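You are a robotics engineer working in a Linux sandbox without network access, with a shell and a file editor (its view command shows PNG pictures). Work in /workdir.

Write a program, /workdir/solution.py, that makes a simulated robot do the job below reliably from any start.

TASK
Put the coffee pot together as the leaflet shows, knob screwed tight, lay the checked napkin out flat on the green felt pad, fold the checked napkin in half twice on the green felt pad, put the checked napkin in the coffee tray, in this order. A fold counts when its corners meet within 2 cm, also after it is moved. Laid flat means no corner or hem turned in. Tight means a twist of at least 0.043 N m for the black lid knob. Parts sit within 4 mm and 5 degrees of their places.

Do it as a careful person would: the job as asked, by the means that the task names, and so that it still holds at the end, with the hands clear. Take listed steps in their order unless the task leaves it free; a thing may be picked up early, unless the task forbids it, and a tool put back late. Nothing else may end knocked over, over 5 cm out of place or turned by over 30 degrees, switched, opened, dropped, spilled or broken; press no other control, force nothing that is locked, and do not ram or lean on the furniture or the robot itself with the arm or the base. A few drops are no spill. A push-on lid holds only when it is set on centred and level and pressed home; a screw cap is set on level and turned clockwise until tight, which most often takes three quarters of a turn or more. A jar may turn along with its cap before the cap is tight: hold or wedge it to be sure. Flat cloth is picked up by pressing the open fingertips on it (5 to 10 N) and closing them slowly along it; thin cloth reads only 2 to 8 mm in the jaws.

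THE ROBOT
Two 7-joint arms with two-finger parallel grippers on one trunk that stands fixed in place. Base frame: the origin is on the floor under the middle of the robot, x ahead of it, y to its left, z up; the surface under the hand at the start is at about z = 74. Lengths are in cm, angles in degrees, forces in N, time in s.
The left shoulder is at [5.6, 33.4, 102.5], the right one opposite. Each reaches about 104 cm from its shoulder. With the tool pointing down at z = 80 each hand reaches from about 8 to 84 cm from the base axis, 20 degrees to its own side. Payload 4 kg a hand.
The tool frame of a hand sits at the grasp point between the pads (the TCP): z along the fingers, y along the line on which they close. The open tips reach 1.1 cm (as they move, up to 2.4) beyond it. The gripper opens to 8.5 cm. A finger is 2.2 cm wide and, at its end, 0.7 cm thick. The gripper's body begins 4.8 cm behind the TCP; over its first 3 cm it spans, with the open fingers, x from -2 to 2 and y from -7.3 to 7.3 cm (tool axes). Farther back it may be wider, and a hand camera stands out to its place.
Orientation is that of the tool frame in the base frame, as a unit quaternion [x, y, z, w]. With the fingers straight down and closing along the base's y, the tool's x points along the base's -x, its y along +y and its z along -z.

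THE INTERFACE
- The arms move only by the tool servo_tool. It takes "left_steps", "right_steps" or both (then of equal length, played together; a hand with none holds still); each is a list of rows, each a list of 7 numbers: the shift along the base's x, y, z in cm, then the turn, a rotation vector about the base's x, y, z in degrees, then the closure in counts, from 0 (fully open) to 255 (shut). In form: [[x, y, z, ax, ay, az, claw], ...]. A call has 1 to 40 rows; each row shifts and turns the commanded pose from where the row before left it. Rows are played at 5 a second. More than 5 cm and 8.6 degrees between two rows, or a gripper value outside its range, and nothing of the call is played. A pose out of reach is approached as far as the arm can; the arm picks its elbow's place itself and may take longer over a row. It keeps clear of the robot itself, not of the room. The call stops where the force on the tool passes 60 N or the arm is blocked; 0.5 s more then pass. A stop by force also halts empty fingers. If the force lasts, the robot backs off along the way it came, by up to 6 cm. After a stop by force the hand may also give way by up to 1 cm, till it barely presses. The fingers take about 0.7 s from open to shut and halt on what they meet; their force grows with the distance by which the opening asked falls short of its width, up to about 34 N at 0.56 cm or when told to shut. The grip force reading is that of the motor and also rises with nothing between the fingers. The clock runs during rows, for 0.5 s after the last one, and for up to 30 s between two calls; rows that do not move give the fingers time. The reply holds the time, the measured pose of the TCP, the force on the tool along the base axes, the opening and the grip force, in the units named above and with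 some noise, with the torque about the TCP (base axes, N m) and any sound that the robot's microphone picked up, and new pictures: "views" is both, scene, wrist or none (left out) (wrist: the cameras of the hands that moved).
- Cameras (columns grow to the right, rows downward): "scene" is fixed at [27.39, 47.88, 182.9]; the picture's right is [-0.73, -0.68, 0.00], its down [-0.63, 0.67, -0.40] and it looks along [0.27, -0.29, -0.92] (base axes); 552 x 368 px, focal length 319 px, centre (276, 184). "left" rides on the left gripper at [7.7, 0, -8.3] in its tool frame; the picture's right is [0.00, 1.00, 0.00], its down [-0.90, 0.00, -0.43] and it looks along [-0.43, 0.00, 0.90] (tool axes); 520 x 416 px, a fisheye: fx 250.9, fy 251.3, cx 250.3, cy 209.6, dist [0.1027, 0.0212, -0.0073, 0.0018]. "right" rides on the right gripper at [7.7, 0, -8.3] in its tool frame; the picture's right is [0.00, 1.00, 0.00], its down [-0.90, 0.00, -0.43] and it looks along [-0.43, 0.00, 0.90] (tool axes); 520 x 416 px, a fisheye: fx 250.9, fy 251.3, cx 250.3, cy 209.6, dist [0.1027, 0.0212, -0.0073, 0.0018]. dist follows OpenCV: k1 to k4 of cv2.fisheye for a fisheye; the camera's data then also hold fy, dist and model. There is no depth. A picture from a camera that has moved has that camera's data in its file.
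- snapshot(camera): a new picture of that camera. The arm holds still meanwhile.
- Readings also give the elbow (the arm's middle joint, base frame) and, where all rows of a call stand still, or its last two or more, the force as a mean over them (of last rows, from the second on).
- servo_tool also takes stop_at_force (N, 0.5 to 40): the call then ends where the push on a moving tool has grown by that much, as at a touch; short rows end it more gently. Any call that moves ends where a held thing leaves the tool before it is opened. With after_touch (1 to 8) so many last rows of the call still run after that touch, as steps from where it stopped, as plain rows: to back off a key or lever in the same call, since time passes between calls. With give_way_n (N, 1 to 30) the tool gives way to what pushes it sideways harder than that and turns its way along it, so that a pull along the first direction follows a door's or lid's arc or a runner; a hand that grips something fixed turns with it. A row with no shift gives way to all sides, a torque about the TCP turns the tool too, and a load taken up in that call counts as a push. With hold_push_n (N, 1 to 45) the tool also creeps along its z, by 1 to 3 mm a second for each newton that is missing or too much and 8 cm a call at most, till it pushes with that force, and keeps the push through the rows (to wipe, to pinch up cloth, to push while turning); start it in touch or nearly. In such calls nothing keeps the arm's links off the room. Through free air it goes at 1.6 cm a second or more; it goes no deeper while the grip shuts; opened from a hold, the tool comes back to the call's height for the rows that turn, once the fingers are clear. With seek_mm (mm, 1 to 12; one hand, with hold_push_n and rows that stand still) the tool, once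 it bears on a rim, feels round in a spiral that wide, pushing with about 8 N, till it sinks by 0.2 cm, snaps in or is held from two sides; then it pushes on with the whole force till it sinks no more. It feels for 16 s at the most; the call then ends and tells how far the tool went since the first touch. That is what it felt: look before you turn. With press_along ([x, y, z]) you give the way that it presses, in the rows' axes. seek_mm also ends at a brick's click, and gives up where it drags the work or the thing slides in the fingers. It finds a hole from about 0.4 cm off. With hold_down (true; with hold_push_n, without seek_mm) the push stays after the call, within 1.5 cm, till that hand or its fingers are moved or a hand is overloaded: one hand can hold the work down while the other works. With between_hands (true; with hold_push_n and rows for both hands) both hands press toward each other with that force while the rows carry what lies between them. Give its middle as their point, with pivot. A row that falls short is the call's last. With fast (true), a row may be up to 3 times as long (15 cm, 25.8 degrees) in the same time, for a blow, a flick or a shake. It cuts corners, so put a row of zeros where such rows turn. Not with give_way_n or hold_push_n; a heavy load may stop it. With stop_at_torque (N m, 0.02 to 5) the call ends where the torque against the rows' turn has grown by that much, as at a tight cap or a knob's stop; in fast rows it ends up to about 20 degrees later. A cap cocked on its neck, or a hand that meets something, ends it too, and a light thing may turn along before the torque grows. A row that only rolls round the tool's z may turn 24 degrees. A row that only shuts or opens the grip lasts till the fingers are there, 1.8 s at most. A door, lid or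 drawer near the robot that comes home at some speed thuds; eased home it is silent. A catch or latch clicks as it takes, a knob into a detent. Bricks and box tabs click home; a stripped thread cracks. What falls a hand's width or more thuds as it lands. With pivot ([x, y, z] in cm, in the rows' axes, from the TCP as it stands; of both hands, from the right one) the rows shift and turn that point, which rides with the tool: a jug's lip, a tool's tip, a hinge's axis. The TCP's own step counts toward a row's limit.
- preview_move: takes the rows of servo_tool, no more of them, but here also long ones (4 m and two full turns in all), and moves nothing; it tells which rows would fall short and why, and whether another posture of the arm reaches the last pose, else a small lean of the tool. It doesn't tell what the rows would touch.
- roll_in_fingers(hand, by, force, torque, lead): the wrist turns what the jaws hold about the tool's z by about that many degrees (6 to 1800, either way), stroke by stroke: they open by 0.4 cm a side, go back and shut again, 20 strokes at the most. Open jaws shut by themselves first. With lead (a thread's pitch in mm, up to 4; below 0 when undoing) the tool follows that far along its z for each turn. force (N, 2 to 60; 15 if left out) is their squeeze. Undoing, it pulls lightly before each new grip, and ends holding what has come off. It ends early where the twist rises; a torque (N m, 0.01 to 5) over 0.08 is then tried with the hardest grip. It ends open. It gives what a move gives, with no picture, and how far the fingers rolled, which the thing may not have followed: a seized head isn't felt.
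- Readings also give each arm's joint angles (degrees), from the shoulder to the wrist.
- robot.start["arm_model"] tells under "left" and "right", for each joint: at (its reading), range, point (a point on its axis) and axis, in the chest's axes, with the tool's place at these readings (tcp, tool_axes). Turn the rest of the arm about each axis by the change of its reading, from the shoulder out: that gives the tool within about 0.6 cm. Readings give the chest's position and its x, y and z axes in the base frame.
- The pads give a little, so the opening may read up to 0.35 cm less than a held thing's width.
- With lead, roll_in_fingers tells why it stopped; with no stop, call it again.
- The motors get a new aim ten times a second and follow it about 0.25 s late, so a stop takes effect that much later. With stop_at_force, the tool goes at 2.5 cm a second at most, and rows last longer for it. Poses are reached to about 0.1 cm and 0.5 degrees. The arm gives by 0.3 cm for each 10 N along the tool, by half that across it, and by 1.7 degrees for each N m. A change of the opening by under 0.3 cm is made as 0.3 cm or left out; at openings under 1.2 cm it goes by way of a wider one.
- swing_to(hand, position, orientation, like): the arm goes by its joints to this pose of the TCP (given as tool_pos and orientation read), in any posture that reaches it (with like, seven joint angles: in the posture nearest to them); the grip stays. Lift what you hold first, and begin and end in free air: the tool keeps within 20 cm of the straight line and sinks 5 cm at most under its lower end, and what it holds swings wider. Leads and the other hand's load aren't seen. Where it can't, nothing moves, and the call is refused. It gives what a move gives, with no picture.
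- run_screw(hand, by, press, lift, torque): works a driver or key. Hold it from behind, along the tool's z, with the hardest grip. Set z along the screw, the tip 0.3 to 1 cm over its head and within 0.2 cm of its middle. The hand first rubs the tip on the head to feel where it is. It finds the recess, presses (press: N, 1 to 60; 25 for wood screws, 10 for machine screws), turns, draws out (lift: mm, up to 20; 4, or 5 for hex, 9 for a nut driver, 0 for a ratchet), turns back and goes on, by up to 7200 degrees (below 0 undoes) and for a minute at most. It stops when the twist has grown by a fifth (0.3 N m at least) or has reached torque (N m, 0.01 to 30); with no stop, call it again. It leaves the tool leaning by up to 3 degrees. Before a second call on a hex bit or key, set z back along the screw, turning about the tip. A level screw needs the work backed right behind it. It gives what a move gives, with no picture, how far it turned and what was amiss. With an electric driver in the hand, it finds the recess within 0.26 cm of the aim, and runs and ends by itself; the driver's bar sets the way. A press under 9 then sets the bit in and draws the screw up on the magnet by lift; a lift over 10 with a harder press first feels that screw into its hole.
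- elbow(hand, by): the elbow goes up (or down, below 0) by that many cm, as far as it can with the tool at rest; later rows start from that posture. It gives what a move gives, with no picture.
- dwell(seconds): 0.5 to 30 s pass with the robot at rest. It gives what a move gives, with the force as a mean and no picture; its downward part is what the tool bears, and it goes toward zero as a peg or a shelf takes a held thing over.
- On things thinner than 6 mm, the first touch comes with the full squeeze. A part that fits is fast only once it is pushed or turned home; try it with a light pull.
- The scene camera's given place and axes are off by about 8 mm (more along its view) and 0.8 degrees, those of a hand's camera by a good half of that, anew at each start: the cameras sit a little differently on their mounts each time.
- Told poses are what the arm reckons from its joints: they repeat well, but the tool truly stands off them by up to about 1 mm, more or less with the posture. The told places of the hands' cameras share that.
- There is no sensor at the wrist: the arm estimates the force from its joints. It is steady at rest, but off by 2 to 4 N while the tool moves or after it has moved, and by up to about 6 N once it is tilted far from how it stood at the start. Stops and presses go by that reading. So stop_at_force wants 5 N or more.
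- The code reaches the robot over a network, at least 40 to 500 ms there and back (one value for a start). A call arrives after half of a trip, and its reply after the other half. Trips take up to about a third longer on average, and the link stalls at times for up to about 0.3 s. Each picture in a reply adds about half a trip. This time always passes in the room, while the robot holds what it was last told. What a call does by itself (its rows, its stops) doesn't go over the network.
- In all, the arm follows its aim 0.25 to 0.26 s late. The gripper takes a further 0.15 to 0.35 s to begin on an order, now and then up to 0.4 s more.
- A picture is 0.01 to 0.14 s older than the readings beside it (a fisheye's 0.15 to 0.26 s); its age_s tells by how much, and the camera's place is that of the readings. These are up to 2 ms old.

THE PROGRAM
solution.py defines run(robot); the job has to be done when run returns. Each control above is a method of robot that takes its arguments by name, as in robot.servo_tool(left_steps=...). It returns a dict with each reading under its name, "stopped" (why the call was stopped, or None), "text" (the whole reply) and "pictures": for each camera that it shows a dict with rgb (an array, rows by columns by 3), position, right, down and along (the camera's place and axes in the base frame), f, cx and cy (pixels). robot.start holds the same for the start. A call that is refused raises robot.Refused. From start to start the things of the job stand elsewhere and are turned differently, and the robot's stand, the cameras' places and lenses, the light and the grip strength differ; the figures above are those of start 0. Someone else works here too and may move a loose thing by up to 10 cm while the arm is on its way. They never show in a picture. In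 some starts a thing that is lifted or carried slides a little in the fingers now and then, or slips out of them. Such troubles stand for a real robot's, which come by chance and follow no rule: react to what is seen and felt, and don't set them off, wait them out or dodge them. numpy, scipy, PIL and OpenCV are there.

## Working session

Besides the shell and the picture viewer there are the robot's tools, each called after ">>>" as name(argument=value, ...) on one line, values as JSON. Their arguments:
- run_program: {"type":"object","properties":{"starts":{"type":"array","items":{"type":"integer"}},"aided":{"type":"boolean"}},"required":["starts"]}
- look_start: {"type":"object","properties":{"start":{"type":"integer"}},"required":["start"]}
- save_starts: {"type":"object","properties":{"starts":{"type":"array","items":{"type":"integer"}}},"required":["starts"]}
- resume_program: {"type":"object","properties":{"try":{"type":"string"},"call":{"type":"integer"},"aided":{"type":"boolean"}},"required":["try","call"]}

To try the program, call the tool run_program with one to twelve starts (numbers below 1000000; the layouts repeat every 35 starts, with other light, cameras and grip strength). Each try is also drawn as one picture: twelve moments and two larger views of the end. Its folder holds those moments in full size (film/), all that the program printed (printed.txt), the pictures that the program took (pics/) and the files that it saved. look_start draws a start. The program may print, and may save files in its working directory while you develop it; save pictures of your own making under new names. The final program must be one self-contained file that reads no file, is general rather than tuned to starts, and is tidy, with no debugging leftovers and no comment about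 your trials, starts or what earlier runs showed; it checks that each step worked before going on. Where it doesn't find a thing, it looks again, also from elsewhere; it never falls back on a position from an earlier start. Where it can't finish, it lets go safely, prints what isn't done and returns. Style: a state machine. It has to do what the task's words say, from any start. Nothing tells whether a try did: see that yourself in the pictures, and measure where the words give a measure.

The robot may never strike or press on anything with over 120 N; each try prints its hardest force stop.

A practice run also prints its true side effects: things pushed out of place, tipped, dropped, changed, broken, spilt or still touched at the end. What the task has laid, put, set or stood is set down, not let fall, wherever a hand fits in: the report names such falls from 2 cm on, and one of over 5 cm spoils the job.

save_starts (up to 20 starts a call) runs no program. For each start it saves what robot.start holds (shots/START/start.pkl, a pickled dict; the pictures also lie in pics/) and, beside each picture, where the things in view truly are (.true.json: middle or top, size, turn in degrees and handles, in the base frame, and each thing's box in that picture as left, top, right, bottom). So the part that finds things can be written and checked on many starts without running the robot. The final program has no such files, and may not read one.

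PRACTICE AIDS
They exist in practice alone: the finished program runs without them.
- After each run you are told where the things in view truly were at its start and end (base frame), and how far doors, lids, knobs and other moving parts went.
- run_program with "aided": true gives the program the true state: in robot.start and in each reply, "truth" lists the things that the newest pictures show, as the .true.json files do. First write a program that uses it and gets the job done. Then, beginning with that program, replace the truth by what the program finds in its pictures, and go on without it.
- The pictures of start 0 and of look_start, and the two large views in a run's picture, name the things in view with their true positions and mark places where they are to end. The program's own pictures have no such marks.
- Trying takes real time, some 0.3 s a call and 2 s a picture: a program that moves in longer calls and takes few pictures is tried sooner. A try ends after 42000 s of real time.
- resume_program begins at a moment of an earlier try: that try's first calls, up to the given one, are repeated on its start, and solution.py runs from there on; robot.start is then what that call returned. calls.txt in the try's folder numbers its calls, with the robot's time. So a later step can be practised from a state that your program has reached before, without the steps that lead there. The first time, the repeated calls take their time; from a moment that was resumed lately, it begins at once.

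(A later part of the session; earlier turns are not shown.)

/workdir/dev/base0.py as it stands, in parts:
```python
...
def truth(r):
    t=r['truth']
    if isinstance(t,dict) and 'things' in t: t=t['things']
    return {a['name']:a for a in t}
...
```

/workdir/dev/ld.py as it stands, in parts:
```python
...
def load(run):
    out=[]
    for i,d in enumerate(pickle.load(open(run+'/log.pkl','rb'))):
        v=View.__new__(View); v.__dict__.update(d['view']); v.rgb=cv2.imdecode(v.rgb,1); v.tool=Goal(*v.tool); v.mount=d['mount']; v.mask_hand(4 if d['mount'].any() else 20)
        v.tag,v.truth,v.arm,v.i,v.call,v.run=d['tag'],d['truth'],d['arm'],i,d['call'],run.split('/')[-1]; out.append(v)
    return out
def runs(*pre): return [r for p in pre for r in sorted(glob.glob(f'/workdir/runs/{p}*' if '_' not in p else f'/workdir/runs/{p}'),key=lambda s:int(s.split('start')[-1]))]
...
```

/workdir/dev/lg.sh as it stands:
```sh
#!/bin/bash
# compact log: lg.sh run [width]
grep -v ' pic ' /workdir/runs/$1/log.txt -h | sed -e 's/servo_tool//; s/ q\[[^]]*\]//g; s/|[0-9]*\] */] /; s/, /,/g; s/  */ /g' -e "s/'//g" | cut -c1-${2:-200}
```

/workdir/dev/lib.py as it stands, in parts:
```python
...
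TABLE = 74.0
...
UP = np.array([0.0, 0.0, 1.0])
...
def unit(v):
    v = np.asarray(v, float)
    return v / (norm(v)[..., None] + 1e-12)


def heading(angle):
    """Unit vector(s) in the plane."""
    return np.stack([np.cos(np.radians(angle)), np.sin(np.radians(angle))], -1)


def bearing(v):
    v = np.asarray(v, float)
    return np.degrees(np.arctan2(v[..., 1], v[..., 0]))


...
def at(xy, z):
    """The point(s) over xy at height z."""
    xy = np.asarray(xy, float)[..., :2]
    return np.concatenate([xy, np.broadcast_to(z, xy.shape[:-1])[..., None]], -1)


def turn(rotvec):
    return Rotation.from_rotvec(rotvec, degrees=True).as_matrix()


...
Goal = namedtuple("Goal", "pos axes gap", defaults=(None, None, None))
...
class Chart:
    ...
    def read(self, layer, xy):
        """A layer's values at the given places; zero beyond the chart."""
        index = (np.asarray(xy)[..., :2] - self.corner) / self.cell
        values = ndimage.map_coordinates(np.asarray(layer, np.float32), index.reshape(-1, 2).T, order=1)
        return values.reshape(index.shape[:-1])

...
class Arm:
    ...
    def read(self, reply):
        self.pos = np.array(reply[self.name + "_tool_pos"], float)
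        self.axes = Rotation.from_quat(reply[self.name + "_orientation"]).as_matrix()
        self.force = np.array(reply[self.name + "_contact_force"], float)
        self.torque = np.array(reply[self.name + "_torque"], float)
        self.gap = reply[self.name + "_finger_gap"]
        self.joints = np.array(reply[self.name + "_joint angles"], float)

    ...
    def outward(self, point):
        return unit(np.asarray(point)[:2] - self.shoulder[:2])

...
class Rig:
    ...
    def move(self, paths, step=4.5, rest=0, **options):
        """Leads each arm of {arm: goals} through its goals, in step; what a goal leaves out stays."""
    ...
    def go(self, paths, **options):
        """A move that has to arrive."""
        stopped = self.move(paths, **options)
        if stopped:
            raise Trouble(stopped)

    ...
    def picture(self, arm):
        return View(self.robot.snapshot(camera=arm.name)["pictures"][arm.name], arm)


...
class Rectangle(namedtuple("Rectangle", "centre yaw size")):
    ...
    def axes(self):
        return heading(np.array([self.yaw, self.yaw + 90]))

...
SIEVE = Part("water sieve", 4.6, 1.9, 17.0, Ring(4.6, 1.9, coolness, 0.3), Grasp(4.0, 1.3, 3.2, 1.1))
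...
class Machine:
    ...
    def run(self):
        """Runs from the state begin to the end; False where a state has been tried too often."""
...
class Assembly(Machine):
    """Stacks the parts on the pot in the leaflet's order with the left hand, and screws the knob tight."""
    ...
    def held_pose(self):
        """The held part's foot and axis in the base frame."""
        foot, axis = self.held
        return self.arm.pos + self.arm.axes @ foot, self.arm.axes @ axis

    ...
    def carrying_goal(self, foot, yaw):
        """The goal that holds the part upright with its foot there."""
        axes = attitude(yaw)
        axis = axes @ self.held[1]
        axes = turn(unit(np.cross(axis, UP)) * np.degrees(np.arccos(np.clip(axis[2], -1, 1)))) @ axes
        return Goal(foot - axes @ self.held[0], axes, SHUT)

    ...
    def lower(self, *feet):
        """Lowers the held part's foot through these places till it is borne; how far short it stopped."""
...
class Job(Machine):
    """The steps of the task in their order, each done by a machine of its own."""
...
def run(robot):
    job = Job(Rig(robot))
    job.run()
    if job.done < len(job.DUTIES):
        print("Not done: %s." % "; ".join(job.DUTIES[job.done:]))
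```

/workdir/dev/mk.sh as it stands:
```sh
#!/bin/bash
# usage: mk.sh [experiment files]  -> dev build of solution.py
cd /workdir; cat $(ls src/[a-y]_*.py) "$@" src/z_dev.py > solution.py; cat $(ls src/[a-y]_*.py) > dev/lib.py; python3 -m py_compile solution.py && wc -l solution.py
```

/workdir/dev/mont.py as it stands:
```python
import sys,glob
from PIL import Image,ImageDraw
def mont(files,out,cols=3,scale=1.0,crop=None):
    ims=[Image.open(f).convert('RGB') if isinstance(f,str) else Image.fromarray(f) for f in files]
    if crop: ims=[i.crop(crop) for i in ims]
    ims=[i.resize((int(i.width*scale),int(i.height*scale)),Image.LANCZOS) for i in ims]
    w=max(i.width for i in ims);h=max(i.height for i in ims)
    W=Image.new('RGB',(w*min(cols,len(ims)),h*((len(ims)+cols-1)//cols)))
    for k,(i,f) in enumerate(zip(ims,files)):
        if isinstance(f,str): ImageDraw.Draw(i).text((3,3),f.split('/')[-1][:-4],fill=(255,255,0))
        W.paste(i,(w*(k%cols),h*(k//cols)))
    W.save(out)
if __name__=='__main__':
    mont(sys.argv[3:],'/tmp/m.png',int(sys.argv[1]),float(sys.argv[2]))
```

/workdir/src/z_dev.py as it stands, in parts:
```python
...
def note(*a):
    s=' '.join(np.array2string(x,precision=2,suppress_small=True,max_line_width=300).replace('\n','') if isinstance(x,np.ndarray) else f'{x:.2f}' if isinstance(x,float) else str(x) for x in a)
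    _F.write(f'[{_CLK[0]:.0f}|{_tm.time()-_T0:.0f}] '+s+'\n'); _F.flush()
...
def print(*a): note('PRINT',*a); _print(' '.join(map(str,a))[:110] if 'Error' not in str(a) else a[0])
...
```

```bash
cd /workdir/dev; cat > t_sv.py <<'E'
from ld import *
import re
# sieve seats: true offset of the sieve from the chamber at the first stop/at the end, in tool axes
for r in runs(*sys.argv[1:]):
    V=load(r); L=open(r+'/log.txt').read().split('\n')
    for i,l in enumerate(L):
        if '] held water sieve' not in l: continue
        call=[int(m[1]) for k in L[:i] if (m:=re.search(r'#(\d+) pic',k))][-1]; v=[v for v in V if v.call==call][0]
        s,c=np.array(v.truth['water sieve']['centre']),np.array(v.truth['filter chamber']['centre']); t=np.array(v.truth['coffee tamper']['centre'])
        out=unit((v.tool.pos-s)[:2]); A=np.c_[out,v.tool.axes[:2,0]]; txt=''
        for k in L[i:i+8]:
            if 'stop_at_force' in k:
                p=np.array(eval(re.search(r'\|l (\[.*?\])',k)[1])); F=np.array(eval(re.search(r' F(\[.*?\])',k)[1])); q=s+p-v.tool.pos
                txt+=f" | {'STOP' if 'STOP' in k else 'ok  '} off {(q-c)[:2]@A} foot {q[2]-.9:.2f} F {np.r_[F[:2]@A,F[2]].round(0)}"
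            if '] short' in k: txt=k.split('short')[1]+txt; break
        print(v.run[:3]+':'+v.run[9:].ljust(3),'tilt',v.truth['water sieve']['tilt'],txt)
E
python3 t_sv.py 022 096 097
```

```text
022:1   tilt 14  -0.02 | ok   off [0.32 0.22] foot 91.41 F [-1. -1.  3.] | ok   off [0.48 0.16] foot 91.22 F [-3.  1.  3.]
022:4   tilt 3  0.06 | STOP off [-0.13 -0.15] foot 92.01 F [ 0.  1. -1.] | ok   off [-0.07 -0.17] foot 90.96 F [2. 0. 0.]
022:7   tilt 1  0.03 | ok   off [-0.04  0.06] foot 91.12 F [-0. -0.  2.] | ok   off [-0.02  0.07] foot 90.95 F [-0. -0.  2.]
022:8   tilt 1  0.09 | ok   off [-0.04  0.07] foot 91.09 F [ 0. -1.  0.]
022:10  tilt 1  0.06 | ok   off [-0.07 -0.03] foot 91.06 F [2. 1. 0.]
022:11  tilt 1  0.04 | ok   off [-0.05  0.04] foot 91.19 F [-3. -1.  0.] | ok   off [-0.05  0.09] foot 91.03 F [ 0. -1.  3.]
022:12  tilt 0  0.04 | ok   off [-0.02 -0.1 ] foot 91.01 F [-3. -1.  1.]
022:16  tilt 1  0.08 | ok   off [-0.04  0.05] foot 91.09 F [ 2. -0.  4.] | ok   off [-0.08  0.06] foot 91.01 F [ 3. -1.  5.]
096:3   tilt 0  0.10 | ok   off [-0.07  0.1 ] foot 91.09 F [-0.  0.  2.] | ok   off [-0.1   0.04] foot 91.01 F [0. 1. 4.]
096:5   tilt 1  1.23 | STOP off [ 0.14 -0.1 ] foot 92.19 F [-0.  1.  2.] | STOP off [ 0.13 -0.13] foot 92.19 F [-1.  1.  1.]
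096:5   tilt 1  1.22 | STOP off [ 0.09 -0.28] foot 92.17 F [-1.  2.  2.] | STOP off [ 0.06 -0.23] foot 92.14 F [-1.  1.  1.]
096:9   tilt 2  0.23 | ok   off [0.04 0.05] foot 90.93 F [0. 0. 3.] | ok   off [0.04 0.05] foot 90.90 F [ 0. -0.  6.]
096:14  tilt 1  0.10 | ok   off [ 0.05 -0.04] foot 91.12 F [-0. -0.  4.]
096:70  tilt 1  0.11 | ok   off [0.07 0.02] foot 91.11 F [1. 0. 1.]
096:71  tilt 1  0.19 | STOP off [-0.24 -0.2 ] foot 92.31 F [-0.  0.  1.] | ok   off [ 0.01 -0.18] foot 91.07 F [1. 0. 4.]
096:72  tilt 1  0.09 | ok   off [ 0.21 -0.12] foot 91.07 F [-1. -0.  2.]
096:74  tilt 1  0.96 | STOP off [-0.14  0.06] foot 92.24 F [ 0. -2.  1.] | STOP off [-0.08  0.04] foot 91.96 F [ 1. -1.  0.]
096:74  tilt 2  1.02 | STOP off [-0.11 -0.22] foot 92.39 F [-1. -1.  1.] | STOP off [-0.06 -0.17] foot 92.00 F [-1. -1.  1.]
096:76  tilt 1  1.20 | STOP off [-0.19 -0.06] foot 92.32 F [ 1. -0. -1.] | STOP off [-0.22 -0.04] foot 92.22 F [2. 2. 1.]
096:76  tilt 1  0.13 | STOP off [-0.17 -0.06] foot 92.13 F [ 1.  2. -3.] | ok   off [-0.17 -0.11] foot 91.15 F [1. 3. 0.]
096:77  tilt 2  0.48 | STOP off [-0.1   0.08] foot 92.07 F [2. 0. 2.] | ok   off [-0.21  0.1 ] foot 91.40 F [ 4. -1.  7.]
096:77  tilt 2  0.08 | ok   off [-0.1 -0. ] foot 91.46 F [ 2. -1.  7.] | ok   off [-0.08 -0.01] foot 91.08 F [3. 0. 7.]
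096:80  tilt 1  0.02 | ok   off [0.14 0.23] foot 91.17 F [1. 1. 2.] | ok   off [0.13 0.21] foot 91.03 F [1. 1. 3.]
097:5   tilt 1  1.27 | STOP off [ 0.14 -0.13] foot 92.26 F [-3.  1.  0.] | STOP off [ 0.18 -0.2 ] foot 92.27 F [-2.  2.  1.]
097:5   tilt 1  1.28 | STOP off [ 0.28 -0.24] foot 92.27 F [-2.  1.  1.] | STOP off [ 0.41 -0.15] foot 92.23 F [-4. -1. -1.]
097:5   tilt 0  1.23 | STOP off [ 0.23 -0.03] foot 92.28 F [-0.  1.  0.] | STOP off [0.22 0.07] foot 92.26 F [-0.  1.  1.]
097:5   tilt 1  1.25 | STOP off [0.43 0.15] foot 92.24 F [-2. -1. -1.] | STOP off [0.43 0.14] foot 92.24 F [-2. -0. -1.]
097:5   tilt 1  1.23 | STOP off [ 0.24 -0.04] foot 92.25 F [-2.  2.  2.] | STOP off [0.28 0.01] foot 92.25 F [-4. -0.  0.]
097:5   tilt 1  1.60 | STOP off [ 0.45 -0.06] foot 92.57 F [-1.  0.  2.] | STOP off [ 0.44 -0.06] foot 92.57 F [-1. -0.  2.]
097:5   tilt 1  1.26 | STOP off [ 0.14 -0.11] foot 92.26 F [-2.  0.  1.] | STOP off [ 0.16 -0.07] foot 92.25 F [-2.  1.  1.]
097:5   tilt 1  1.57 | STOP off [ 0.51 -0.18] foot 92.60 F [-0.  0.  1.] | STOP off [ 0.51 -0.18] foot 92.60 F [-0.  1.  1.]
097:14  tilt 2  0.14 | STOP off [0.24 0.11] foot 92.11 F [-1.  1.  0.] | ok   off [0.03 0.04] foot 91.09 F [-1. -1.  2.]
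097:70  tilt 1  0.12 | STOP off [0.2  0.04] foot 92.26 F [-0. -0.  1.] | ok   off [0.06 0.05] foot 91.15 F [0. 0. 2.]
097:74  tilt 1  0.19 | STOP off [ 0.04 -0.1 ] foot 92.06 F [-1. -1.  2.] | ok   off [-0.04 -0.14] foot 91.14 F [ 0. -0.  5.]
097:105 tilt 1  1.14 | STOP off [-0.11 -0.1 ] foot 92.22 F [ 1. -1.  0.] | STOP off [-0.07 -0.  ] foot 92.04 F [ 1. -1.  2.]
097:105 tilt 1  0.09 | ok   off [0.19 0.09] foot 91.03 F [ 0. -1.  2.]
097:106 tilt 1  1.08 | STOP off [ 0.17 -0.  ] foot 92.16 F [ 1. -1. -0.] | STOP off [ 0.15 -0.12] foot 92.09 F [ 0. -0. -2.]
097:106 tilt 5  0.66 | STOP off [ 0.09 -0.11] foot 92.04 F [ 0. -0. -1.] | STOP off [ 0.18 -0.21] foot 91.99 F [ 0.  1. -1.]
097:106 tilt 1  0.09 | ok   off [ 0.01 -0.01] foot 91.09 F [-0. -1.  2.]
097:107 tilt 1  0.11 | ok   off [-0.05 -0.03] foot 91.13 F [-1. -1.  1.]
097:108 tilt 1  1.23 | STOP off [ 0.21 -0.  ] foot 92.24 F [1. 1. 0.] | STOP off [ 0.26 -0.01] foot 92.25 F [-0.  1. -0.]
097:108 tilt 1  1.24 | STOP off [ 0.29 -0.1 ] foot 92.21 F [ 0.  0. -0.] | STOP off [ 0.29 -0.11] foot 92.21 F [ 0.  0. -0.]
097:108 tilt 1  1.20 | STOP off [ 0.2  -0.02] foot 92.22 F [-0. -1.  2.] | STOP off [ 0.37 -0.02] foot 92.22 F [ 0. -2.  0.]
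097:108 tilt 2  1.20 | STOP off [ 0.24 -0.01] foot 92.20 F [-1. -0.  1.] | STOP off [ 0.28 -0.03] foot 92.20 F [-1. -0. -0.]
097:108 tilt 1  1.27 | STOP off [ 0.14 -0.11] foot 92.27 F [1. 1. 1.] | STOP off [ 0.12 -0.11] foot 92.25 F [1. 0. 1.]
097:108 tilt 1  1.28 | STOP off [ 0.14 -0.11] foot 92.18 F [-1.  1.  1.] | STOP off [ 0.18 -0.12] foot 92.21 F [-1.  0.  1.]
097:108 tilt 1  1.27 | STOP off [ 0.2 -0.1] foot 92.25 F [-0.  0.  1.] | STOP off [ 0.18 -0.08] foot 92.23 F [ 0. -1. -0.]
097:108 tilt 1  1.23 | STOP off [ 0.2  -0.12] foot 92.21 F [0. 1. 2.] | STOP off [ 0.21 -0.14] foot 92.21 F [-1.  1.  1.]
097:109 tilt 0  1.27 | STOP off [0.26 0.01] foot 92.25 F [-2.  1.  1.] | STOP off [ 0.36 -0.  ] foot 92.27 F [-2.  1. -0.]
097:109 tilt 1  1.25 | STOP off [0.52 0.05] foot 92.55 F [-0.  2. -0.] | STOP off [0.22 0.01] foot 92.21 F [-2.  1. -1.]
097:109 tilt 1  1.29 | STOP off [ 0.2  -0.16] foot 92.27 F [0. 4. 1.] | STOP off [ 0.2  -0.11] foot 92.26 F [-0.  3.  1.]
097:109 tilt 1  1.62 | STOP off [ 0.53 -0.18] foot 92.54 F [ 0.  2. -2.] | STOP off [ 0.53 -0.18] foot 92.54 F [ 0.  2. -1.]
097:109 tilt 1  1.28 | STOP off [0.23 0.  ] foot 92.20 F [-2. -0.  0.] | STOP off [0.29 0.04] foot 92.23 F [-2.  0.  0.]
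097:109 tilt 1  1.25 | STOP off [ 0.27 -0.04] foot 92.28 F [-2.  2.  0.] | STOP off [0.31 0.  ] foot 92.29 F [-3.  2. -0.]
097:109 tilt 1  1.22 | STOP off [0.14 0.03] foot 92.28 F [-0.  1.  0.] | STOP off [ 0.13 -0.02] foot 92.27 F [-0.  2.  0.]
097:109 tilt 1  1.20 | STOP off [0.43 0.18] foot 92.56 F [-2.  2.  1.] | STOP off [0.24 0.02] foot 92.22 F [-2.  3.  1.]
097:110 tilt 1  0.78 | STOP off [-0.04 -0.13] foot 91.93 F [1. 1. 0.] | STOP off [-0.05 -0.3 ] foot 91.72 F [ 1.  1. -1.]
097:110 tilt 6  1.08 | STOP off [-0.01 -0.29] foot 91.99 F [-1. -0.  2.] | STOP off [ 0.05 -0.36] foot 91.99 F [0. 2. 1.]
097:110 tilt 1  0.05 | ok   off [-0.2   0.03] foot 91.18 F [-1. -0.  3.] | ok   off [-0.22  0.09] foot 91.02 F [ 2. -1.  4.]
097:111 tilt 1  0.09 | ok   off [-0.18  0.02] foot 91.04 F [1. 0. 4.]
097:112 tilt 1  1.25 | STOP off [ 0.23 -0.06] foot 92.33 F [-1.  0.  1.] | STOP off [0.36 0.02] foot 92.32 F [-2. -0.  1.]
097:112 tilt 1  1.57 | STOP off [0.49 0.05] foot 92.57 F [ 0. -0. -0.] | STOP off [0.49 0.07] foot 92.57 F [-0. -1.  0.]
097:112 tilt 1  1.22 | STOP off [0.24 0.05] foot 92.25 F [-1.  2.  1.] | STOP off [0.25 0.04] foot 92.25 F [-1.  2.  1.]
097:112 tilt 1  1.56 | STOP off [0.49 0.05] foot 92.63 F [-1.  1.  1.] | STOP off [0.49 0.06] foot 92.63 F [-1.  1.  1.]
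097:112 tilt 1  1.23 | STOP off [ 0.28 -0.1 ] foot 92.25 F [-1.  1. -0.] | STOP off [ 0.28 -0.07] foot 92.24 F [-2.  1. -0.]
097:112 tilt 1  1.58 | STOP off [ 0.53 -0.1 ] foot 92.62 F [-0.  1.  1.] | STOP off [ 0.53 -0.09] foot 92.62 F [-0.  0.  1.]
097:112 tilt 1  1.24 | STOP off [0.19 0.1 ] foot 92.33 F [-2.  1.  1.] | STOP off [0.26 0.12] foot 92.34 F [-2.  1.  0.]
097:112 tilt 1  1.55 | STOP off [0.38 0.14] foot 92.54 F [-1.  1.  1.] | STOP off [0.39 0.18] foot 92.55 F [-1.  1.  1.]
```

```bash
cd /workdir; cat > dev/x_sv.py <<'E'

def spread(self): self.done=4; return None
Job.spread=spread
_seat=Assembly.seat
TR=[(s,d) for d in range(0,360,60) for s in ('wig','tilt','both')]
def seat(self):
    if self.part is not SIEVE: return _seat(self)
    if not TR: return None
    self.visits.clear()
    how,d=TR.pop(0); rig,arm=self.rig,self.arm
    true=at(np.array(TRUTH['filter chamber']['centre']),self.stack_top)-at(np.array(TRUTH['water sieve']['centre'])-self.held_pose()[0],0)
    yaw=bearing(arm.outward(true)); over=self.carrying_goal(true+2*UP,yaw); out=unit(at(over.pos-true,0))
    mouth=true+at(.25*heading(bearing(out)+d),0)
    rig.go({arm:[over]},step=2,rest=1)
    def G(off,z,tilt=0):
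        axes=turn(tilt*np.cross(out,UP))@over.axes
        return Goal(mouth+at(off,z)-axes@self.held[0],axes)
    z0=np.zeros(2)
    if how=='wig': way=[G(z0,.3),G(z0,-.15)]+[G(.25*heading(45*k),z) for k,z in enumerate(np.linspace(-.2,-.7,25))]
    if how=='tilt': way=[G(.25*out,.8,6),G(.25*out,-.05,6),G(.1*out,-.25,6),G(-.1*out,-.45,6),G(-.25*out,-.65,6),G(-.25*out,-.85,3),G(-.1*out,-1.05,0)]
    if how=='both': way=[G(.15*out,.8,5),G(.15*out,.1,5)]+[G(.2*heading(45*k)+out[:2]*(.15-k/24*.3),z,5) for k,z in enumerate(np.linspace(0,-1,25))]
    st=rig.move({arm:way},step=.4,stop_at_force=12); zs=self.held_pose()[0][2]
    if not st: rig.move({arm:[G(z0,-1.3)]},step=.4,stop_at_force=12)
    short=self.lower(at(mouth,TABLE+SIEVE.seat)); F=arm.force
    rig.tag='trial'; rig.picture(arm); rig.tag=None
    note('RES',how,d,'STOP %.2f'%zs if st else 'free','short',short,F,TRUTH['water sieve']['centre'],TRUTH['water sieve']['tilt'],TRUTH['filter chamber']['centre'],TRUTH['filter chamber']['tilt'],TRUTH['blue enamel pot']['centre'])
    rig.move({arm:[Goal(arm.pos+2*UP),over]},step=.7)
    rig.picture(arm)
    return self.offer if TRUTH['water sieve']['tilt']<3 else self.set_aside
Assembly.seat=seat
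E
dev/mk.sh dev/x_sv.py
```

```text
2059 solution.py
```

>>> run_program(starts=[108,109,112], aided=true)

```text
start 108: the program ran to its end; ended at 430 s after 263 calls; force stops 0; side effects: dp sieve is still touched; picture: runs/098_start108/film.png
truly, at the start (base frame, cm): blue enamel pot middle [65.5, 25.6, 80.0], turned 5.0 degrees; filter chamber middle [74.2, 49.6, 78.0], turned -169.0 degrees; coffee tamper middle [51.0, 38.2, 76.7], turned -113.0 degrees; water sieve middle [55.7, 50.9, 74.9], turned -74.0 degrees; enamel lid middle [47.4, 23.9, 75.5], turned 102.0 degrees; black lid knob middle [43.2, 39.4, 75.1], turned 148.0 degrees; checked napkin middle [47.8, -29.4, 75.9], its own corners [[45.2, -19.9, 74.1], [38.5, -26.3, 74.2], [52.6, -30.5, 77.5], [50.9, -24.6, 74.7]], 19% lying open; green felt pad top [58.0, 0.3, 74.4], turned -90.0 degrees; coffee tray top [77.7, -37.0, 74.5], turned -113.0 degrees; coffee tray middle [77.7, -37.0, 75.5], turned -113.0 degrees
truly, at the end (base frame, cm): blue enamel pot middle [65.5, 25.6, 80.0], turned 7.0 degrees; filter chamber middle [65.9, 25.6, 88.6], turned 169.0 degrees; coffee tamper middle [65.9, 25.6, 87.7], turned -128.0 degrees; water sieve middle [57.6, 26.5, 96.0], turned -101.0 degrees; enamel lid middle [47.4, 23.9, 75.5], turned 102.0 degrees; black lid knob middle [43.2, 39.4, 75.1], turned 148.0 degrees; checked napkin middle [47.8, -29.4, 75.9], its own corners [[45.2, -19.9, 74.1], [38.5, -26.3, 74.2], [52.6, -30.5, 77.5], [50.9, -24.6, 74.7]], 19% lying open; green felt pad top [58.0, 0.3, 74.4], turned -90.0 degrees; coffee tray top [77.7, -37.0, 74.5], turned -113.0 degrees; leaflet middle [90.1, 15.5, 87.3], turned -85.0 degrees; coffee tray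 middle [77.7, -37.0, 75.5], turned -113.0 degrees

start 109: the program ran to its end; ended at 392 s after 247 calls; force stops 0; side effects: dp sieve is still touched; picture: runs/098_start109/film.png
truly, at the start (base frame, cm): blue enamel pot middle [62.9, 25.7, 80.0], turned 3.0 degrees; filter chamber middle [74.4, 39.5, 78.0], turned -179.0 degrees; coffee tamper middle [64.3, 53.5, 76.7], turned -34.0 degrees; water sieve middle [44.0, 41.1, 74.9], turned 82.0 degrees; enamel lid middle [44.2, 28.9, 75.5], turned -4.0 degrees; black lid knob middle [60.3, 38.9, 75.1], turned -51.0 degrees; checked napkin middle [48.8, -38.3, 75.7], its own corners [[39.8, -28.1, 77.2], [38.9, -34.6, 75.0], [57.0, -41.7, 74.1], [51.0, -33.8, 74.7]], 25% lying open; green felt pad top [58.0, 0.3, 74.4], turned -90.0 degrees; coffee tray top [80.2, -31.1, 74.5], turned -54.0 degrees; coffee tray middle [80.2, -31.1, 75.5], turned -54.0 degrees
truly, at the end (base frame, cm): blue enamel pot middle [63.1, 25.8, 80.0], turned 4.0 degrees; filter chamber middle [63.4, 25.8, 88.6], turned 152.0 degrees; coffee tamper middle [63.6, 25.6, 87.7], turned -75.0 degrees; water sieve middle [54.8, 26.8, 95.9], turned 63.0 degrees; enamel lid middle [44.2, 28.9, 75.5], turned -4.0 degrees; black lid knob middle [60.3, 38.9, 75.1], turned -51.0 degrees; checked napkin middle [48.8, -38.3, 75.7], its own corners [[39.8, -28.1, 77.2], [38.9, -34.6, 75.0], [57.0, -41.7, 74.1], [51.0, -33.8, 74.7]], 25% lying open; green felt pad top [58.0, 0.3, 74.4], turned -90.0 degrees; coffee tray top [80.2, -31.1, 74.5], turned -54.0 degrees; leaflet middle [93.4, 16.3, 87.3], turned -99.0 degrees

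start 112: the program ran to its end; ended at 465 s after 254 calls; force stops 0; side effects: dp sieve is still touched; picture: runs/098_start112/film.png
truly, at the start (base frame, cm): blue enamel pot middle [68.4, 40.0, 80.0], turned -3.0 degrees; filter chamber middle [67.9, 52.7, 78.0], turned -81.0 degrees; coffee tamper middle [50.1, 54.6, 76.7], turned 36.0 degrees; water sieve middle [50.0, 67.5, 74.9], turned 104.0 degrees; enamel lid middle [46.3, 39.4, 75.5], turned -94.0 degrees; black lid knob middle [62.7, 63.2, 75.1], turned 28.0 degrees; checked napkin middle [48.9, -18.4, 76.1], its own corners [[41.9, -8.6, 74.1], [40.3, -19.7, 74.1], [50.7, -18.5, 80.0], [50.6, -11.0, 74.1]], 20% lying open; green felt pad top [58.0, 15.3, 74.4], turned -90.0 degrees; coffee tray top [75.4, -18.1, 74.5], turned -87.0 degrees
truly, at the end (base frame, cm): blue enamel pot middle [68.4, 40.2, 80.0], turned -1.0 degrees; filter chamber middle [68.9, 40.2, 88.6], turned -91.0 degrees; coffee tamper middle [69.0, 40.2, 87.7], turned 20.0 degrees; water sieve middle [60.3, 39.2, 95.9], turned 74.0 degrees; enamel lid middle [46.3, 39.4, 75.5], turned -94.0 degrees; black lid knob middle [62.7, 63.2, 75.1], turned 28.0 degrees; checked napkin middle [48.9, -18.4, 76.1], its own corners [[41.9, -8.6, 74.1], [40.3, -19.7, 74.1], [50.7, -18.5, 80.0], [50.6, -11.0, 74.1]], 20% lying open; green felt pad top [58.0, 15.3, 74.4], turned -90.0 degrees; coffee tray top [75.4, -18.1, 74.5], turned -87.0 degrees; leaflet middle [91.1, 34.0, 87.3], turned -91.0 degrees; coffee tray middle [75.4, -18.1, 75.5], turned -87.0 degrees
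pick: the tamper is not where it was
```

```bash
cd /workdir; for s in 108 109 112; do dev/lg.sh 098_start$s 170 | grep RES | sed "s/^[^ ]* RES//; s/$/ $s/"; done | sort -k1,1 -k2,2n
```

```text
 both 0 free short 0.06 [ 0.3 -0.3 3.4] [65.9,25.9,92.0] 0 [65.8,25.7,88.6] 0 [65.5,25.6,80.0] 108
 both 0 free short 0.11 [ 3.3 -2.9 4.4] [68.6,40.3,92.0] 1 [68.7,40.2,88.6] 0 [68.4,40.0,80.0] 112
 both 0 free short 1.29 [-0.7 -1.3 0.3] [63.3,26.0,93.1] 2 [63.3,25.9,88.6] 0 [63.0,25.7,80.0] 109
 both 60 free short 0.09 [ 3.9 -0.8 4.4] [68.3,40.2,92.0] 1 [68.5,40.2,88.6] 1 [68.4,40.1,80.0] 112
 both 60 free short 0.13 [1. 0.9 2.4] [65.7,25.8,92.0] 1 [65.7,25.7,88.6] 0 [65.6,25.7,80.0] 108
 both 60 free short 0.17 [ 3.2 -2.5 2.8] [63.0,26.1,92.1] 1 [63.1,26.0,88.6] 0 [63.0,25.8,80.0] 109
 both 120 free short 0.11 [ 3.8 -0.6 1.9] [68.4,39.9,92.0] 1 [68.6,40.0,88.6] 0 [68.4,40.1,80.0] 112
 both 120 free short 0.12 [ 3.5 -0.3 3.9] [62.9,25.7,92.0] 1 [63.0,25.8,88.7] 1 [62.9,25.8,80.0] 109
 both 120 free short 0.14 [1.8 2. 2.7] [65.5,25.5,92.0] 1 [65.7,25.6,88.6] 0 [65.5,25.7,80.0] 108
 both 180 free short 0.12 [0.6 0.6 3.6] [68.8,39.8,92.0] 1 [68.7,39.9,88.6] 0 [68.4,40.1,80.0] 112
 both 180 free short 0.87 [-0.9 1.1 0.6] [65.9,25.4,92.7] 2 [65.8,25.6,88.6] 0 [65.5,25.6,80.0] 108
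 both 180 free short 0.94 [ 0.8 -0.9 -1.3] [63.3,25.5,92.8] 3 [63.3,25.7,88.6] 0 [63.0,25.8,80.0] 109
 both 240 free short 0.07 [-1.3 1.4 4.1] [69.1,39.9,92.0] 1 [68.9,40.0,88.6] 0 [68.5,40.1,80.0] 112
 both 240 free short 0.08 [-2. 2.6 3.2] [66.1,25.4,92.0] 1 [65.9,25.5,88.6] 1 [65.5,25.6,80.0] 108
 both 240 free short 0.13 [ 0.5 -0.3 4.3] [63.6,25.5,92.0] 1 [63.4,25.7,88.6] 0 [63.0,25.8,80.0] 109
 both 300 free short 0.05 [-1.9 -0.9 4.2] [69.1,40.3,92.0] 1 [68.9,40.2,88.6] 0 [68.5,40.2,80.0] 112
 both 300 free short 0.09 [-3.4 1.1 3.9] [66.2,25.7,92.0] 0 [66.0,25.6,88.6] 0 [65.5,25.6,80.0] 108
 both 300 free short 0.13 [-0.3 -0.7 4.2] [63.6,25.9,92.0] 1 [63.5,25.8,88.6] 0 [63.1,25.8,80.0] 109
 tilt 0 free short 0.12 [ 1.6 -3.1 1.8] [68.7,40.4,92.0] 1 [68.7,40.2,88.6] 0 [68.4,40.0,80.0] 112
 tilt 0 free short 0.13 [ 3.2 -2.3 0.2] [63.2,26.0,92.0] 1 [63.2,25.9,88.6] 0 [62.9,25.7,80.0] 109
 tilt 0 free short 0.14 [-0.6 -0.5 0.2] [65.9,25.9,92.0] 1 [65.9,25.7,88.6] 0 [65.5,25.6,80.0] 108
 tilt 60 free short 0.09 [0. 0.3 3.6] [65.6,25.8,92.0] 1 [65.8,25.7,88.6] 0 [65.6,25.7,80.0] 108
 tilt 60 free short 0.10 [ 2.3 -3.4 3.2] [68.5,40.2,92.0] 1 [68.6,40.2,88.6] 0 [68.5,40.1,80.0] 112
 tilt 60 free short 0.13 [ 3.7 -3.5 4.1] [63.0,26.0,92.0] 1 [63.1,25.9,88.6] 0 [63.0,25.7,80.0] 109
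 tilt 120 free short 0.09 [2.9 0. 3.9] [68.4,40.0,92.0] 1 [68.5,40.0,88.6] 0 [68.4,40.1,80.0] 112
 tilt 120 free short 0.13 [ 3.2 -0.2 2.5] [62.9,25.8,92.0] 1 [63.0,25.8,88.6] 0 [62.9,25.8,80.0] 109
 tilt 120 free short 0.13 [0.4 1.5 4.1] [65.6,25.5,92.0] 1 [65.8,25.6,88.6] 0 [65.5,25.7,80.0] 108
 tilt 180 free short 0.67 [ 0.3 1.1 -0.1] [68.7,39.7,92.6] 1 [68.7,39.9,88.6] 0 [68.4,40.1,80.0] 112
 tilt 180 free short 0.88 [-0.9 3.2 1. ] [65.8,25.4,92.7] 2 [65.8,25.6,88.6] 0 [65.5,25.7,80.0] 108
 tilt 180 free short 0.94 [ 1. -0.3 0.2] [63.2,25.5,92.8] 2 [63.2,25.7,88.6] 0 [63.0,25.8,80.0] 109
 tilt 240 free short 0.11 [1.9 1.9 3.4] [63.6,25.5,92.0] 0 [63.4,25.7,88.6] 0 [63.0,25.8,80.0] 109
 tilt 240 free short 0.16 [-0.5 0. 2.3] [69.0,39.9,92.0] 1 [68.9,40.0,88.6] 1 [68.4,40.1,80.0] 112
 tilt 240 free short 0.72 [ 0.9 2.7 -0.3] [66.0,25.4,92.6] 2 [65.8,25.5,88.6] 0 [65.5,25.6,80.0] 108
 tilt 300 free short 0.11 [-1.5 -1.9 1.6] [69.0,40.3,92.0] 1 [68.9,40.2,88.6] 0 [68.4,40.2,80.0] 112
 tilt 300 free short 0.13 [-2. -0.3 4.1] [63.6,25.9,92.0] 1 [63.4,25.7,88.6] 0 [63.0,25.8,80.0] 109
 tilt 300 free short 0.62 [-0.6 1.9 0.4] [66.2,25.6,92.7] 8 [65.9,25.6,88.6] 1 [65.5,25.6,80.0] 108
 wig 0 free short 0.09 [1.7 0.5 1. ] [63.3,26.0,92.0] 0 [63.3,25.9,88.6] 0 [62.9,25.7,80.0] 109
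 wig 0 free short 0.10 [0.8 0.7 2. ] [65.9,25.7,92.0] 1 [65.9,25.7,88.6] 0 [65.5,25.6,80.0] 108
 wig 0 free short 0.13 [ 1.9 -3.7 3.5] [68.7,40.3,92.1] 1 [68.7,40.2,88.6] 0 [68.4,40.0,80.0] 112
 wig 60 free short 0.08 [ 2.5 -0.7 2.2] [65.6,25.8,92.0] 1 [65.8,25.7,88.6] 0 [65.6,25.6,80.0] 108
 wig 60 free short 0.11 [ 3.6 -2.3 3.7] [68.6,40.3,92.0] 1 [68.7,40.2,88.6] 0 [68.4,40.1,80.0] 112
 wig 60 free short 0.18 [ 5.7 -2.4 4.4] [63.1,26.0,92.0] 1 [63.2,25.9,88.6] 0 [63.0,25.7,80.0] 109
 wig 120 free short 0.14 [ 2.6 -2.1 4.2] [62.9,25.7,92.0] 1 [63.1,25.8,88.6] 0 [63.0,25.8,80.0] 109
 wig 120 free short 0.14 [2. 1. 2.1] [68.4,40.1,92.0] 1 [68.6,40.1,88.6] 0 [68.4,40.1,80.0] 112
 wig 120 free short 0.15 [2. 1.3 3.1] [65.5,25.6,92.0] 1 [65.7,25.6,88.6] 0 [65.5,25.7,80.0] 108
 wig 180 free short 0.10 [3.1 0.3 3.9] [68.6,39.7,92.0] 1 [68.7,39.9,88.7] 1 [68.4,40.1,80.0] 112
 wig 180 free short 0.14 [0.1 3.9 3.3] [65.7,25.4,92.0] 1 [65.8,25.5,88.6] 0 [65.5,25.7,80.0] 108
 wig 180 free short 0.14 [0.5 2.1 3.2] [63.0,25.6,92.0] 1 [63.2,25.6,88.6] 0 [63.0,25.8,80.0] 109
 wig 240 free short 0.08 [0.4 2.6 4.9] [66.0,25.4,92.0] 1 [65.8,25.5,88.6] 0 [65.5,25.6,80.0] 108
 wig 240 free short 0.13 [-0.8 0.2 3.1] [69.0,40.0,92.0] 1 [68.9,40.0,88.6] 0 [68.4,40.1,80.0] 112
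 wig 240 free short 0.15 [0.9 2.4 3.3] [63.5,25.5,92.0] 1 [63.3,25.6,88.6] 0 [63.0,25.8,80.0] 109
 wig 300 free short 0.12 [-1.3 -1.7 0.9] [69.1,40.3,92.0] 1 [68.9,40.2,88.6] 0 [68.5,40.2,80.0] 112
 wig 300 free short 0.12 [0.6 0.3 3.4] [63.6,25.8,92.0] 0 [63.4,25.8,88.6] 0 [63.0,25.8,80.0] 109
 wig 300 free short 0.14 [0.6 0.3 2.9] [66.0,25.6,92.0] 1 [65.9,25.6,88.6] 0 [65.5,25.6,80.0] 108
```

```bash
cd /workdir; cat > dev/t_as.py <<'E'
import re,sys,glob
for p in sys.argv[1:]:
  for f in sorted(glob.glob(f'/workdir/runs/{p}*/log.txt'),key=lambda s:int(s.split('start')[1].split('/')[0])):
    o=[];on=False
    for l in open(f):
        if 'STATE assemble' in l: on=True
        if 'STATE spread' in l: o.append('DONE'); break
        if not on: continue
        if m:=re.search(r'STATE (survey|draw_pot|set_aside|screw|stand_up|turn_over|withdraw)',l): o.append(m[1][:4].upper())
        if m:=re.search(r'\] gripped (?:\w+ )?([a-z]+) ',l): o.append(m[1][:4])
        if (m:=re.search(r'\] slid ([-\d.]+)',l)) and float(m[1])>.3 and o[-1] in('cham','siev'): o.append('slid'+m[1][:3])
        if (m:=re.search(r'\] held .*\[(.*)\]',l)) and float(m[1].split()[3])>2: o.append('tilt'+m[1].split()[3])
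        if (m:=re.search(r'\] short ([-\d.]+)',l)) and float(m[1])>.25: o.append('sh'+m[1][:3])
        if (m:=re.search(r'\] risen ([\d.]+) ([\d.]+)',l)): o.append(f'r{m[1][1:]}/{m[2][1:]}')
        if '] atop' in l: o.append('NOTIN')
        if 'left the tool' in l and 'PRINT' not in l: o.append('SLIP@%.0f'%(eval(re.search(r'\|l (\[.*?\])',l)[1])[2]-74))
        elif m:=re.search(r'PRINT (.*)',l): o.append('<'+(m[1][:50] if 'not where' not in m[1] else 'moved')+'>')
    print(f.split('/')[-2].replace('_start','/').ljust(8),' '.join(o))
E
python3 dev/t_as.py 022 096 097; dev/lg.sh 096_start72 150 | awk '/gripped tamper/{f=1} /gripped water/{f=0} f' | grep -v 'below\|slid\|STATE [oi]' | awk '!/ #/ || /stop_at/' | cut -c1-130 | head -40
```

```text
022/1    
022/3    
022/4    
022/5    
022/7    
022/8    
022/9    
022/10   
022/11   
022/12   
022/14   
022/16   
096/3    SURV cham tamp sh1.1 <moved> SURV siev lid knob sh0.3 SCRE DONE
096/5    SURV cham slid0.4 tamp siev sh1.2 sh1.2 SET_ SURV SURV SURV SURV SURV SURV SURV SURV SURV WITH <Not done: putting the coffee pot together; laying >
096/9    SURV <moved> SURV cham tamp SLIP@9 <offer: stopped in row 1 (left hand): the held thin> SURV tamp siev SLIP@21 <offer: stopped in row 8 (left hand): the held thin> SURV siev lid knob SCRE DONE
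096/14   SURV <moved> SURV cham tamp siev lid <pick: no clear way for the left hand> NOTIN SURV <pick: no clear way for the left hand> SURV <pick: no clear way for the left hand> SURV <pick: no clear way for the left hand> SURV knob sh0.3 <moved> SET_ <set_aside: the move fell short> SET_ SURV SURV SURV SURV SURV WITH <Not done: putting the coffee pot together; laying >
096/70   SURV cham tamp siev lid knob <moved> SET_ SURV SURV SURV SURV SURV SURV SURV SURV SURV WITH <Not done: putting the coffee pot together; laying >
096/71   SURV cham tamp siev lid knob sh0.3 SCRE DONE
096/72   SURV DRAW <moved> NOTIN SURV cham tamp tilt4. NOTIN tamp tilt6. NOTIN tamp sh0.5 NOTIN tamp sh0.6 NOTIN tamp siev lid knob sh0.3 SCRE DONE
096/74   SURV SURV SURV cham tamp <moved> SURV siev sh0.9 sh1.0 SET_ SURV SURV SURV SURV SURV SURV SURV SURV WITH <Not done: putting the coffee pot together; laying >
096/76   SURV cham tamp siev sh1.2 lid knob sh0.2 SCRE DONE
096/77   SURV cham tamp siev sh0.4 lid SLIP@8 <pick: stopped in row 3 (left hand): the held thing> SURV SURV SURV SURV SURV SURV lid knob sh0.2 SCRE DONE
096/78   SURV cham SLIP@23 <offer: stopped in row 7 (left hand): the held thin> SURV SURV SURV SURV SURV SURV SURV SURV WITH <Not done: putting the coffee pot together; laying >
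096/80   SURV cham tamp siev lid knob sh0.2 SCRE SCRE DONE
097/5    SURV cham tamp sh0.6 NOTIN tamp tilt5. sh0.3 NOTIN tamp tilt6. NOTIN tamp tilt9. sh6.5 SET_ SURV tamp siev sh1.2 sh1.2 SET_ SURV siev sh1.2 sh1.2 SET_ SURV siev sh1.2 sh1.6 SET_ SURV siev sh1.2 sh1.5 SET_ SURV siev WITH <Not done: putting the coffee pot together; laying >
097/14   SURV cham slid0.3 <moved> SURV tamp siev lid knob r.07/.56 SCRE DONE
097/70   SURV cham tamp siev lid knob r.08/.46 SCRE DONE
097/74   SURV SURV SURV cham tamp siev lid knob sh0.2 r.11/.64 SCRE DONE
097/105  SURV cham tamp NOTIN tamp siev sh1.1 lid knob sh0.3 r.10/.53 SCRE DONE
097/106  SURV cham tamp siev sh1.0 tilt5. sh0.6 SET_ SURV siev lid knob r.09/.44 SCRE DONE
097/107  SURV DRAW <moved> NOTIN SURV DRAW pot cham tamp siev lid knob r.09/.50 SCRE DONE
097/108  SURV cham tamp siev sh1.2 sh1.2 SET_ SURV siev sh1.2 sh1.2 SET_ SURV siev sh1.2 sh1.2 SET_ SURV siev sh1.2 sh1.2 SET_ SURV siev WITH <Not done: putting the coffee pot together; laying >
097/109  SURV cham tamp siev sh1.2 sh1.2 SET_ SURV siev sh1.2 sh1.6 SET_ SURV siev sh1.2 sh1.2 SET_ SURV siev sh1.2 sh1.2 SET_ SURV siev WITH <Not done: putting the coffee pot together; laying >
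097/110  SURV cham tamp siev sh0.7 tilt6. sh1.0 SET_ SURV siev lid knob sh0.3 r.11/.60 SCRE DONE
097/111  SURV cham tamp siev lid knob r.12/.55 SCRE DONE
097/112  SURV cham tamp siev sh1.2 sh1.5 SET_ SURV siev sh1.2 sh1.5 SET_ SURV siev sh1.2 sh1.5 SET_ SURV <moved> SURV siev sh1.2 sh1.5 SET_ SURV siev WITH <Not done: putting the coffee pot together; laying >
[112] gripped tamper 1.60 nominal [-0.11 0.02 0.05 0. ] 0.06
[118] held tamper 1.60 nominal [-0.19 -0.02 0.62 4. ]
[118] STATE seat 1
[128] #68 {stop_at_force: 7} |l [68.72,38.41,92.23] F[-1.0,-0.7,3.5] T-0.1 g1.6 E35 
[128] #69 {stop_at_force: 7} |l [68.79,38.4,92.19] F[-1.0,-1.7,5.4] T-0.05 g1.6 E35 
[128] short 0.20
[133] inspect tamper [-0.24 -0.49 11. ] 0.81 ERR [-0.36 -0.27 -0.45 9. ]
[133] atop [-5.01 -3.96 18.6 ] 0.07
[133] STATE pick 2
[138] #75 {stop_at_force: 10} |l [68.48,37.99,91.4] F[1.4,0.2,0.5] T0.02 g3.15 E35 
[139] gripped tamper 1.60 nominal [-0.26 -0.04 0.45 6. ] -1.20
[143] held tamper 1.60 nominal [-0.29 0.03 2.54 6. ]
[143] STATE seat 2
[152] #82 {stop_at_force: 7} |l [68.71,38.48,93.38] F[0.2,-0.2,1.0] T0.05 g1.6 E36 
[152] short -0.09
[157] inspect tamper [ 0.14 -0.63 11. ] 0.86 ERR [-0.08 -0.4 -0.45 9. ]
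[157] atop [-4.93 -3.87 18.6 ] 0.09
[157] STATE pick 3
[161] #88 {stop_at_force: 10} |l [68.94,37.85,91.39] F[-0.1,-0.8,0.1] T0.07 g3.25 E35 
[163] gripped tamper 1.60 nominal [-0.08 0.03 0.25 1. ] -0.33
[166] held tamper 1.60 nominal [-0.01 -0.01 0.26 1. ]
[166] STATE seat 3
[176] #95 {stop_at_force: 7} |l [68.71,38.52,92.02] F[-0.1,0.3,-0.4] T-0.04 g1.6 E36 STOP stopped in row 34 (left hand): the force
[177] #96 {stop_at_force: 7} |l [68.86,38.43,91.92] F[-0.5,-0.4,5.9] T-0.04 g1.6 E35 
[177] short 0.52
[182] inspect tamper [ 0.26 -0.66 11. ] 0.83 ERR [ 0.14 -0.34 -0.45 9. ]
[182] atop [-0.99 0.15 18.6 ] 0.08
[182] STATE pick 4
[187] #102 {stop_at_force: 10} |l [69.0,37.8,91.41] F[0.2,-0.7,0.6] T-0.03 g3.15 E35 
[188] gripped tamper 1.56 nominal [0.14 0.01 0.35 2. ] -0.60
[192] held tamper 1.56 nominal [0.18 0.01 0.31 1. ]
[192] STATE seat 4
[201] #109 {stop_at_force: 7} |l [68.85,38.37,91.98] F[0.8,-0.9,1.6] T-0.06 g1.56 E36 STOP stopped in row 34 (left hand): the forc
[203] #110 {stop_at_force: 7} |l [68.8,38.64,91.98] F[0.6,-0.8,1.3] T-0.11 g1.56 E36 STOP stopped in row 3 (left hand): the force 
[203] short 0.60
[207] inspect tamper [ 0.26 -0.52 11. ] 0.85 ERR [ 0.14 -0.4 -0.45 9. ]
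[207] atop [-0.33 0.96 18.6 ] 0.07
[207] STATE pick 5
[212] #116 {stop_at_force: 10} |l [69.06,38.01,91.41] F[0.6,-0.1,-0.2] T-0.05 g3.15 E36 
[213] gripped tamper 1.52 nominal [0.15 0. 0.35 2. ] -0.54
```

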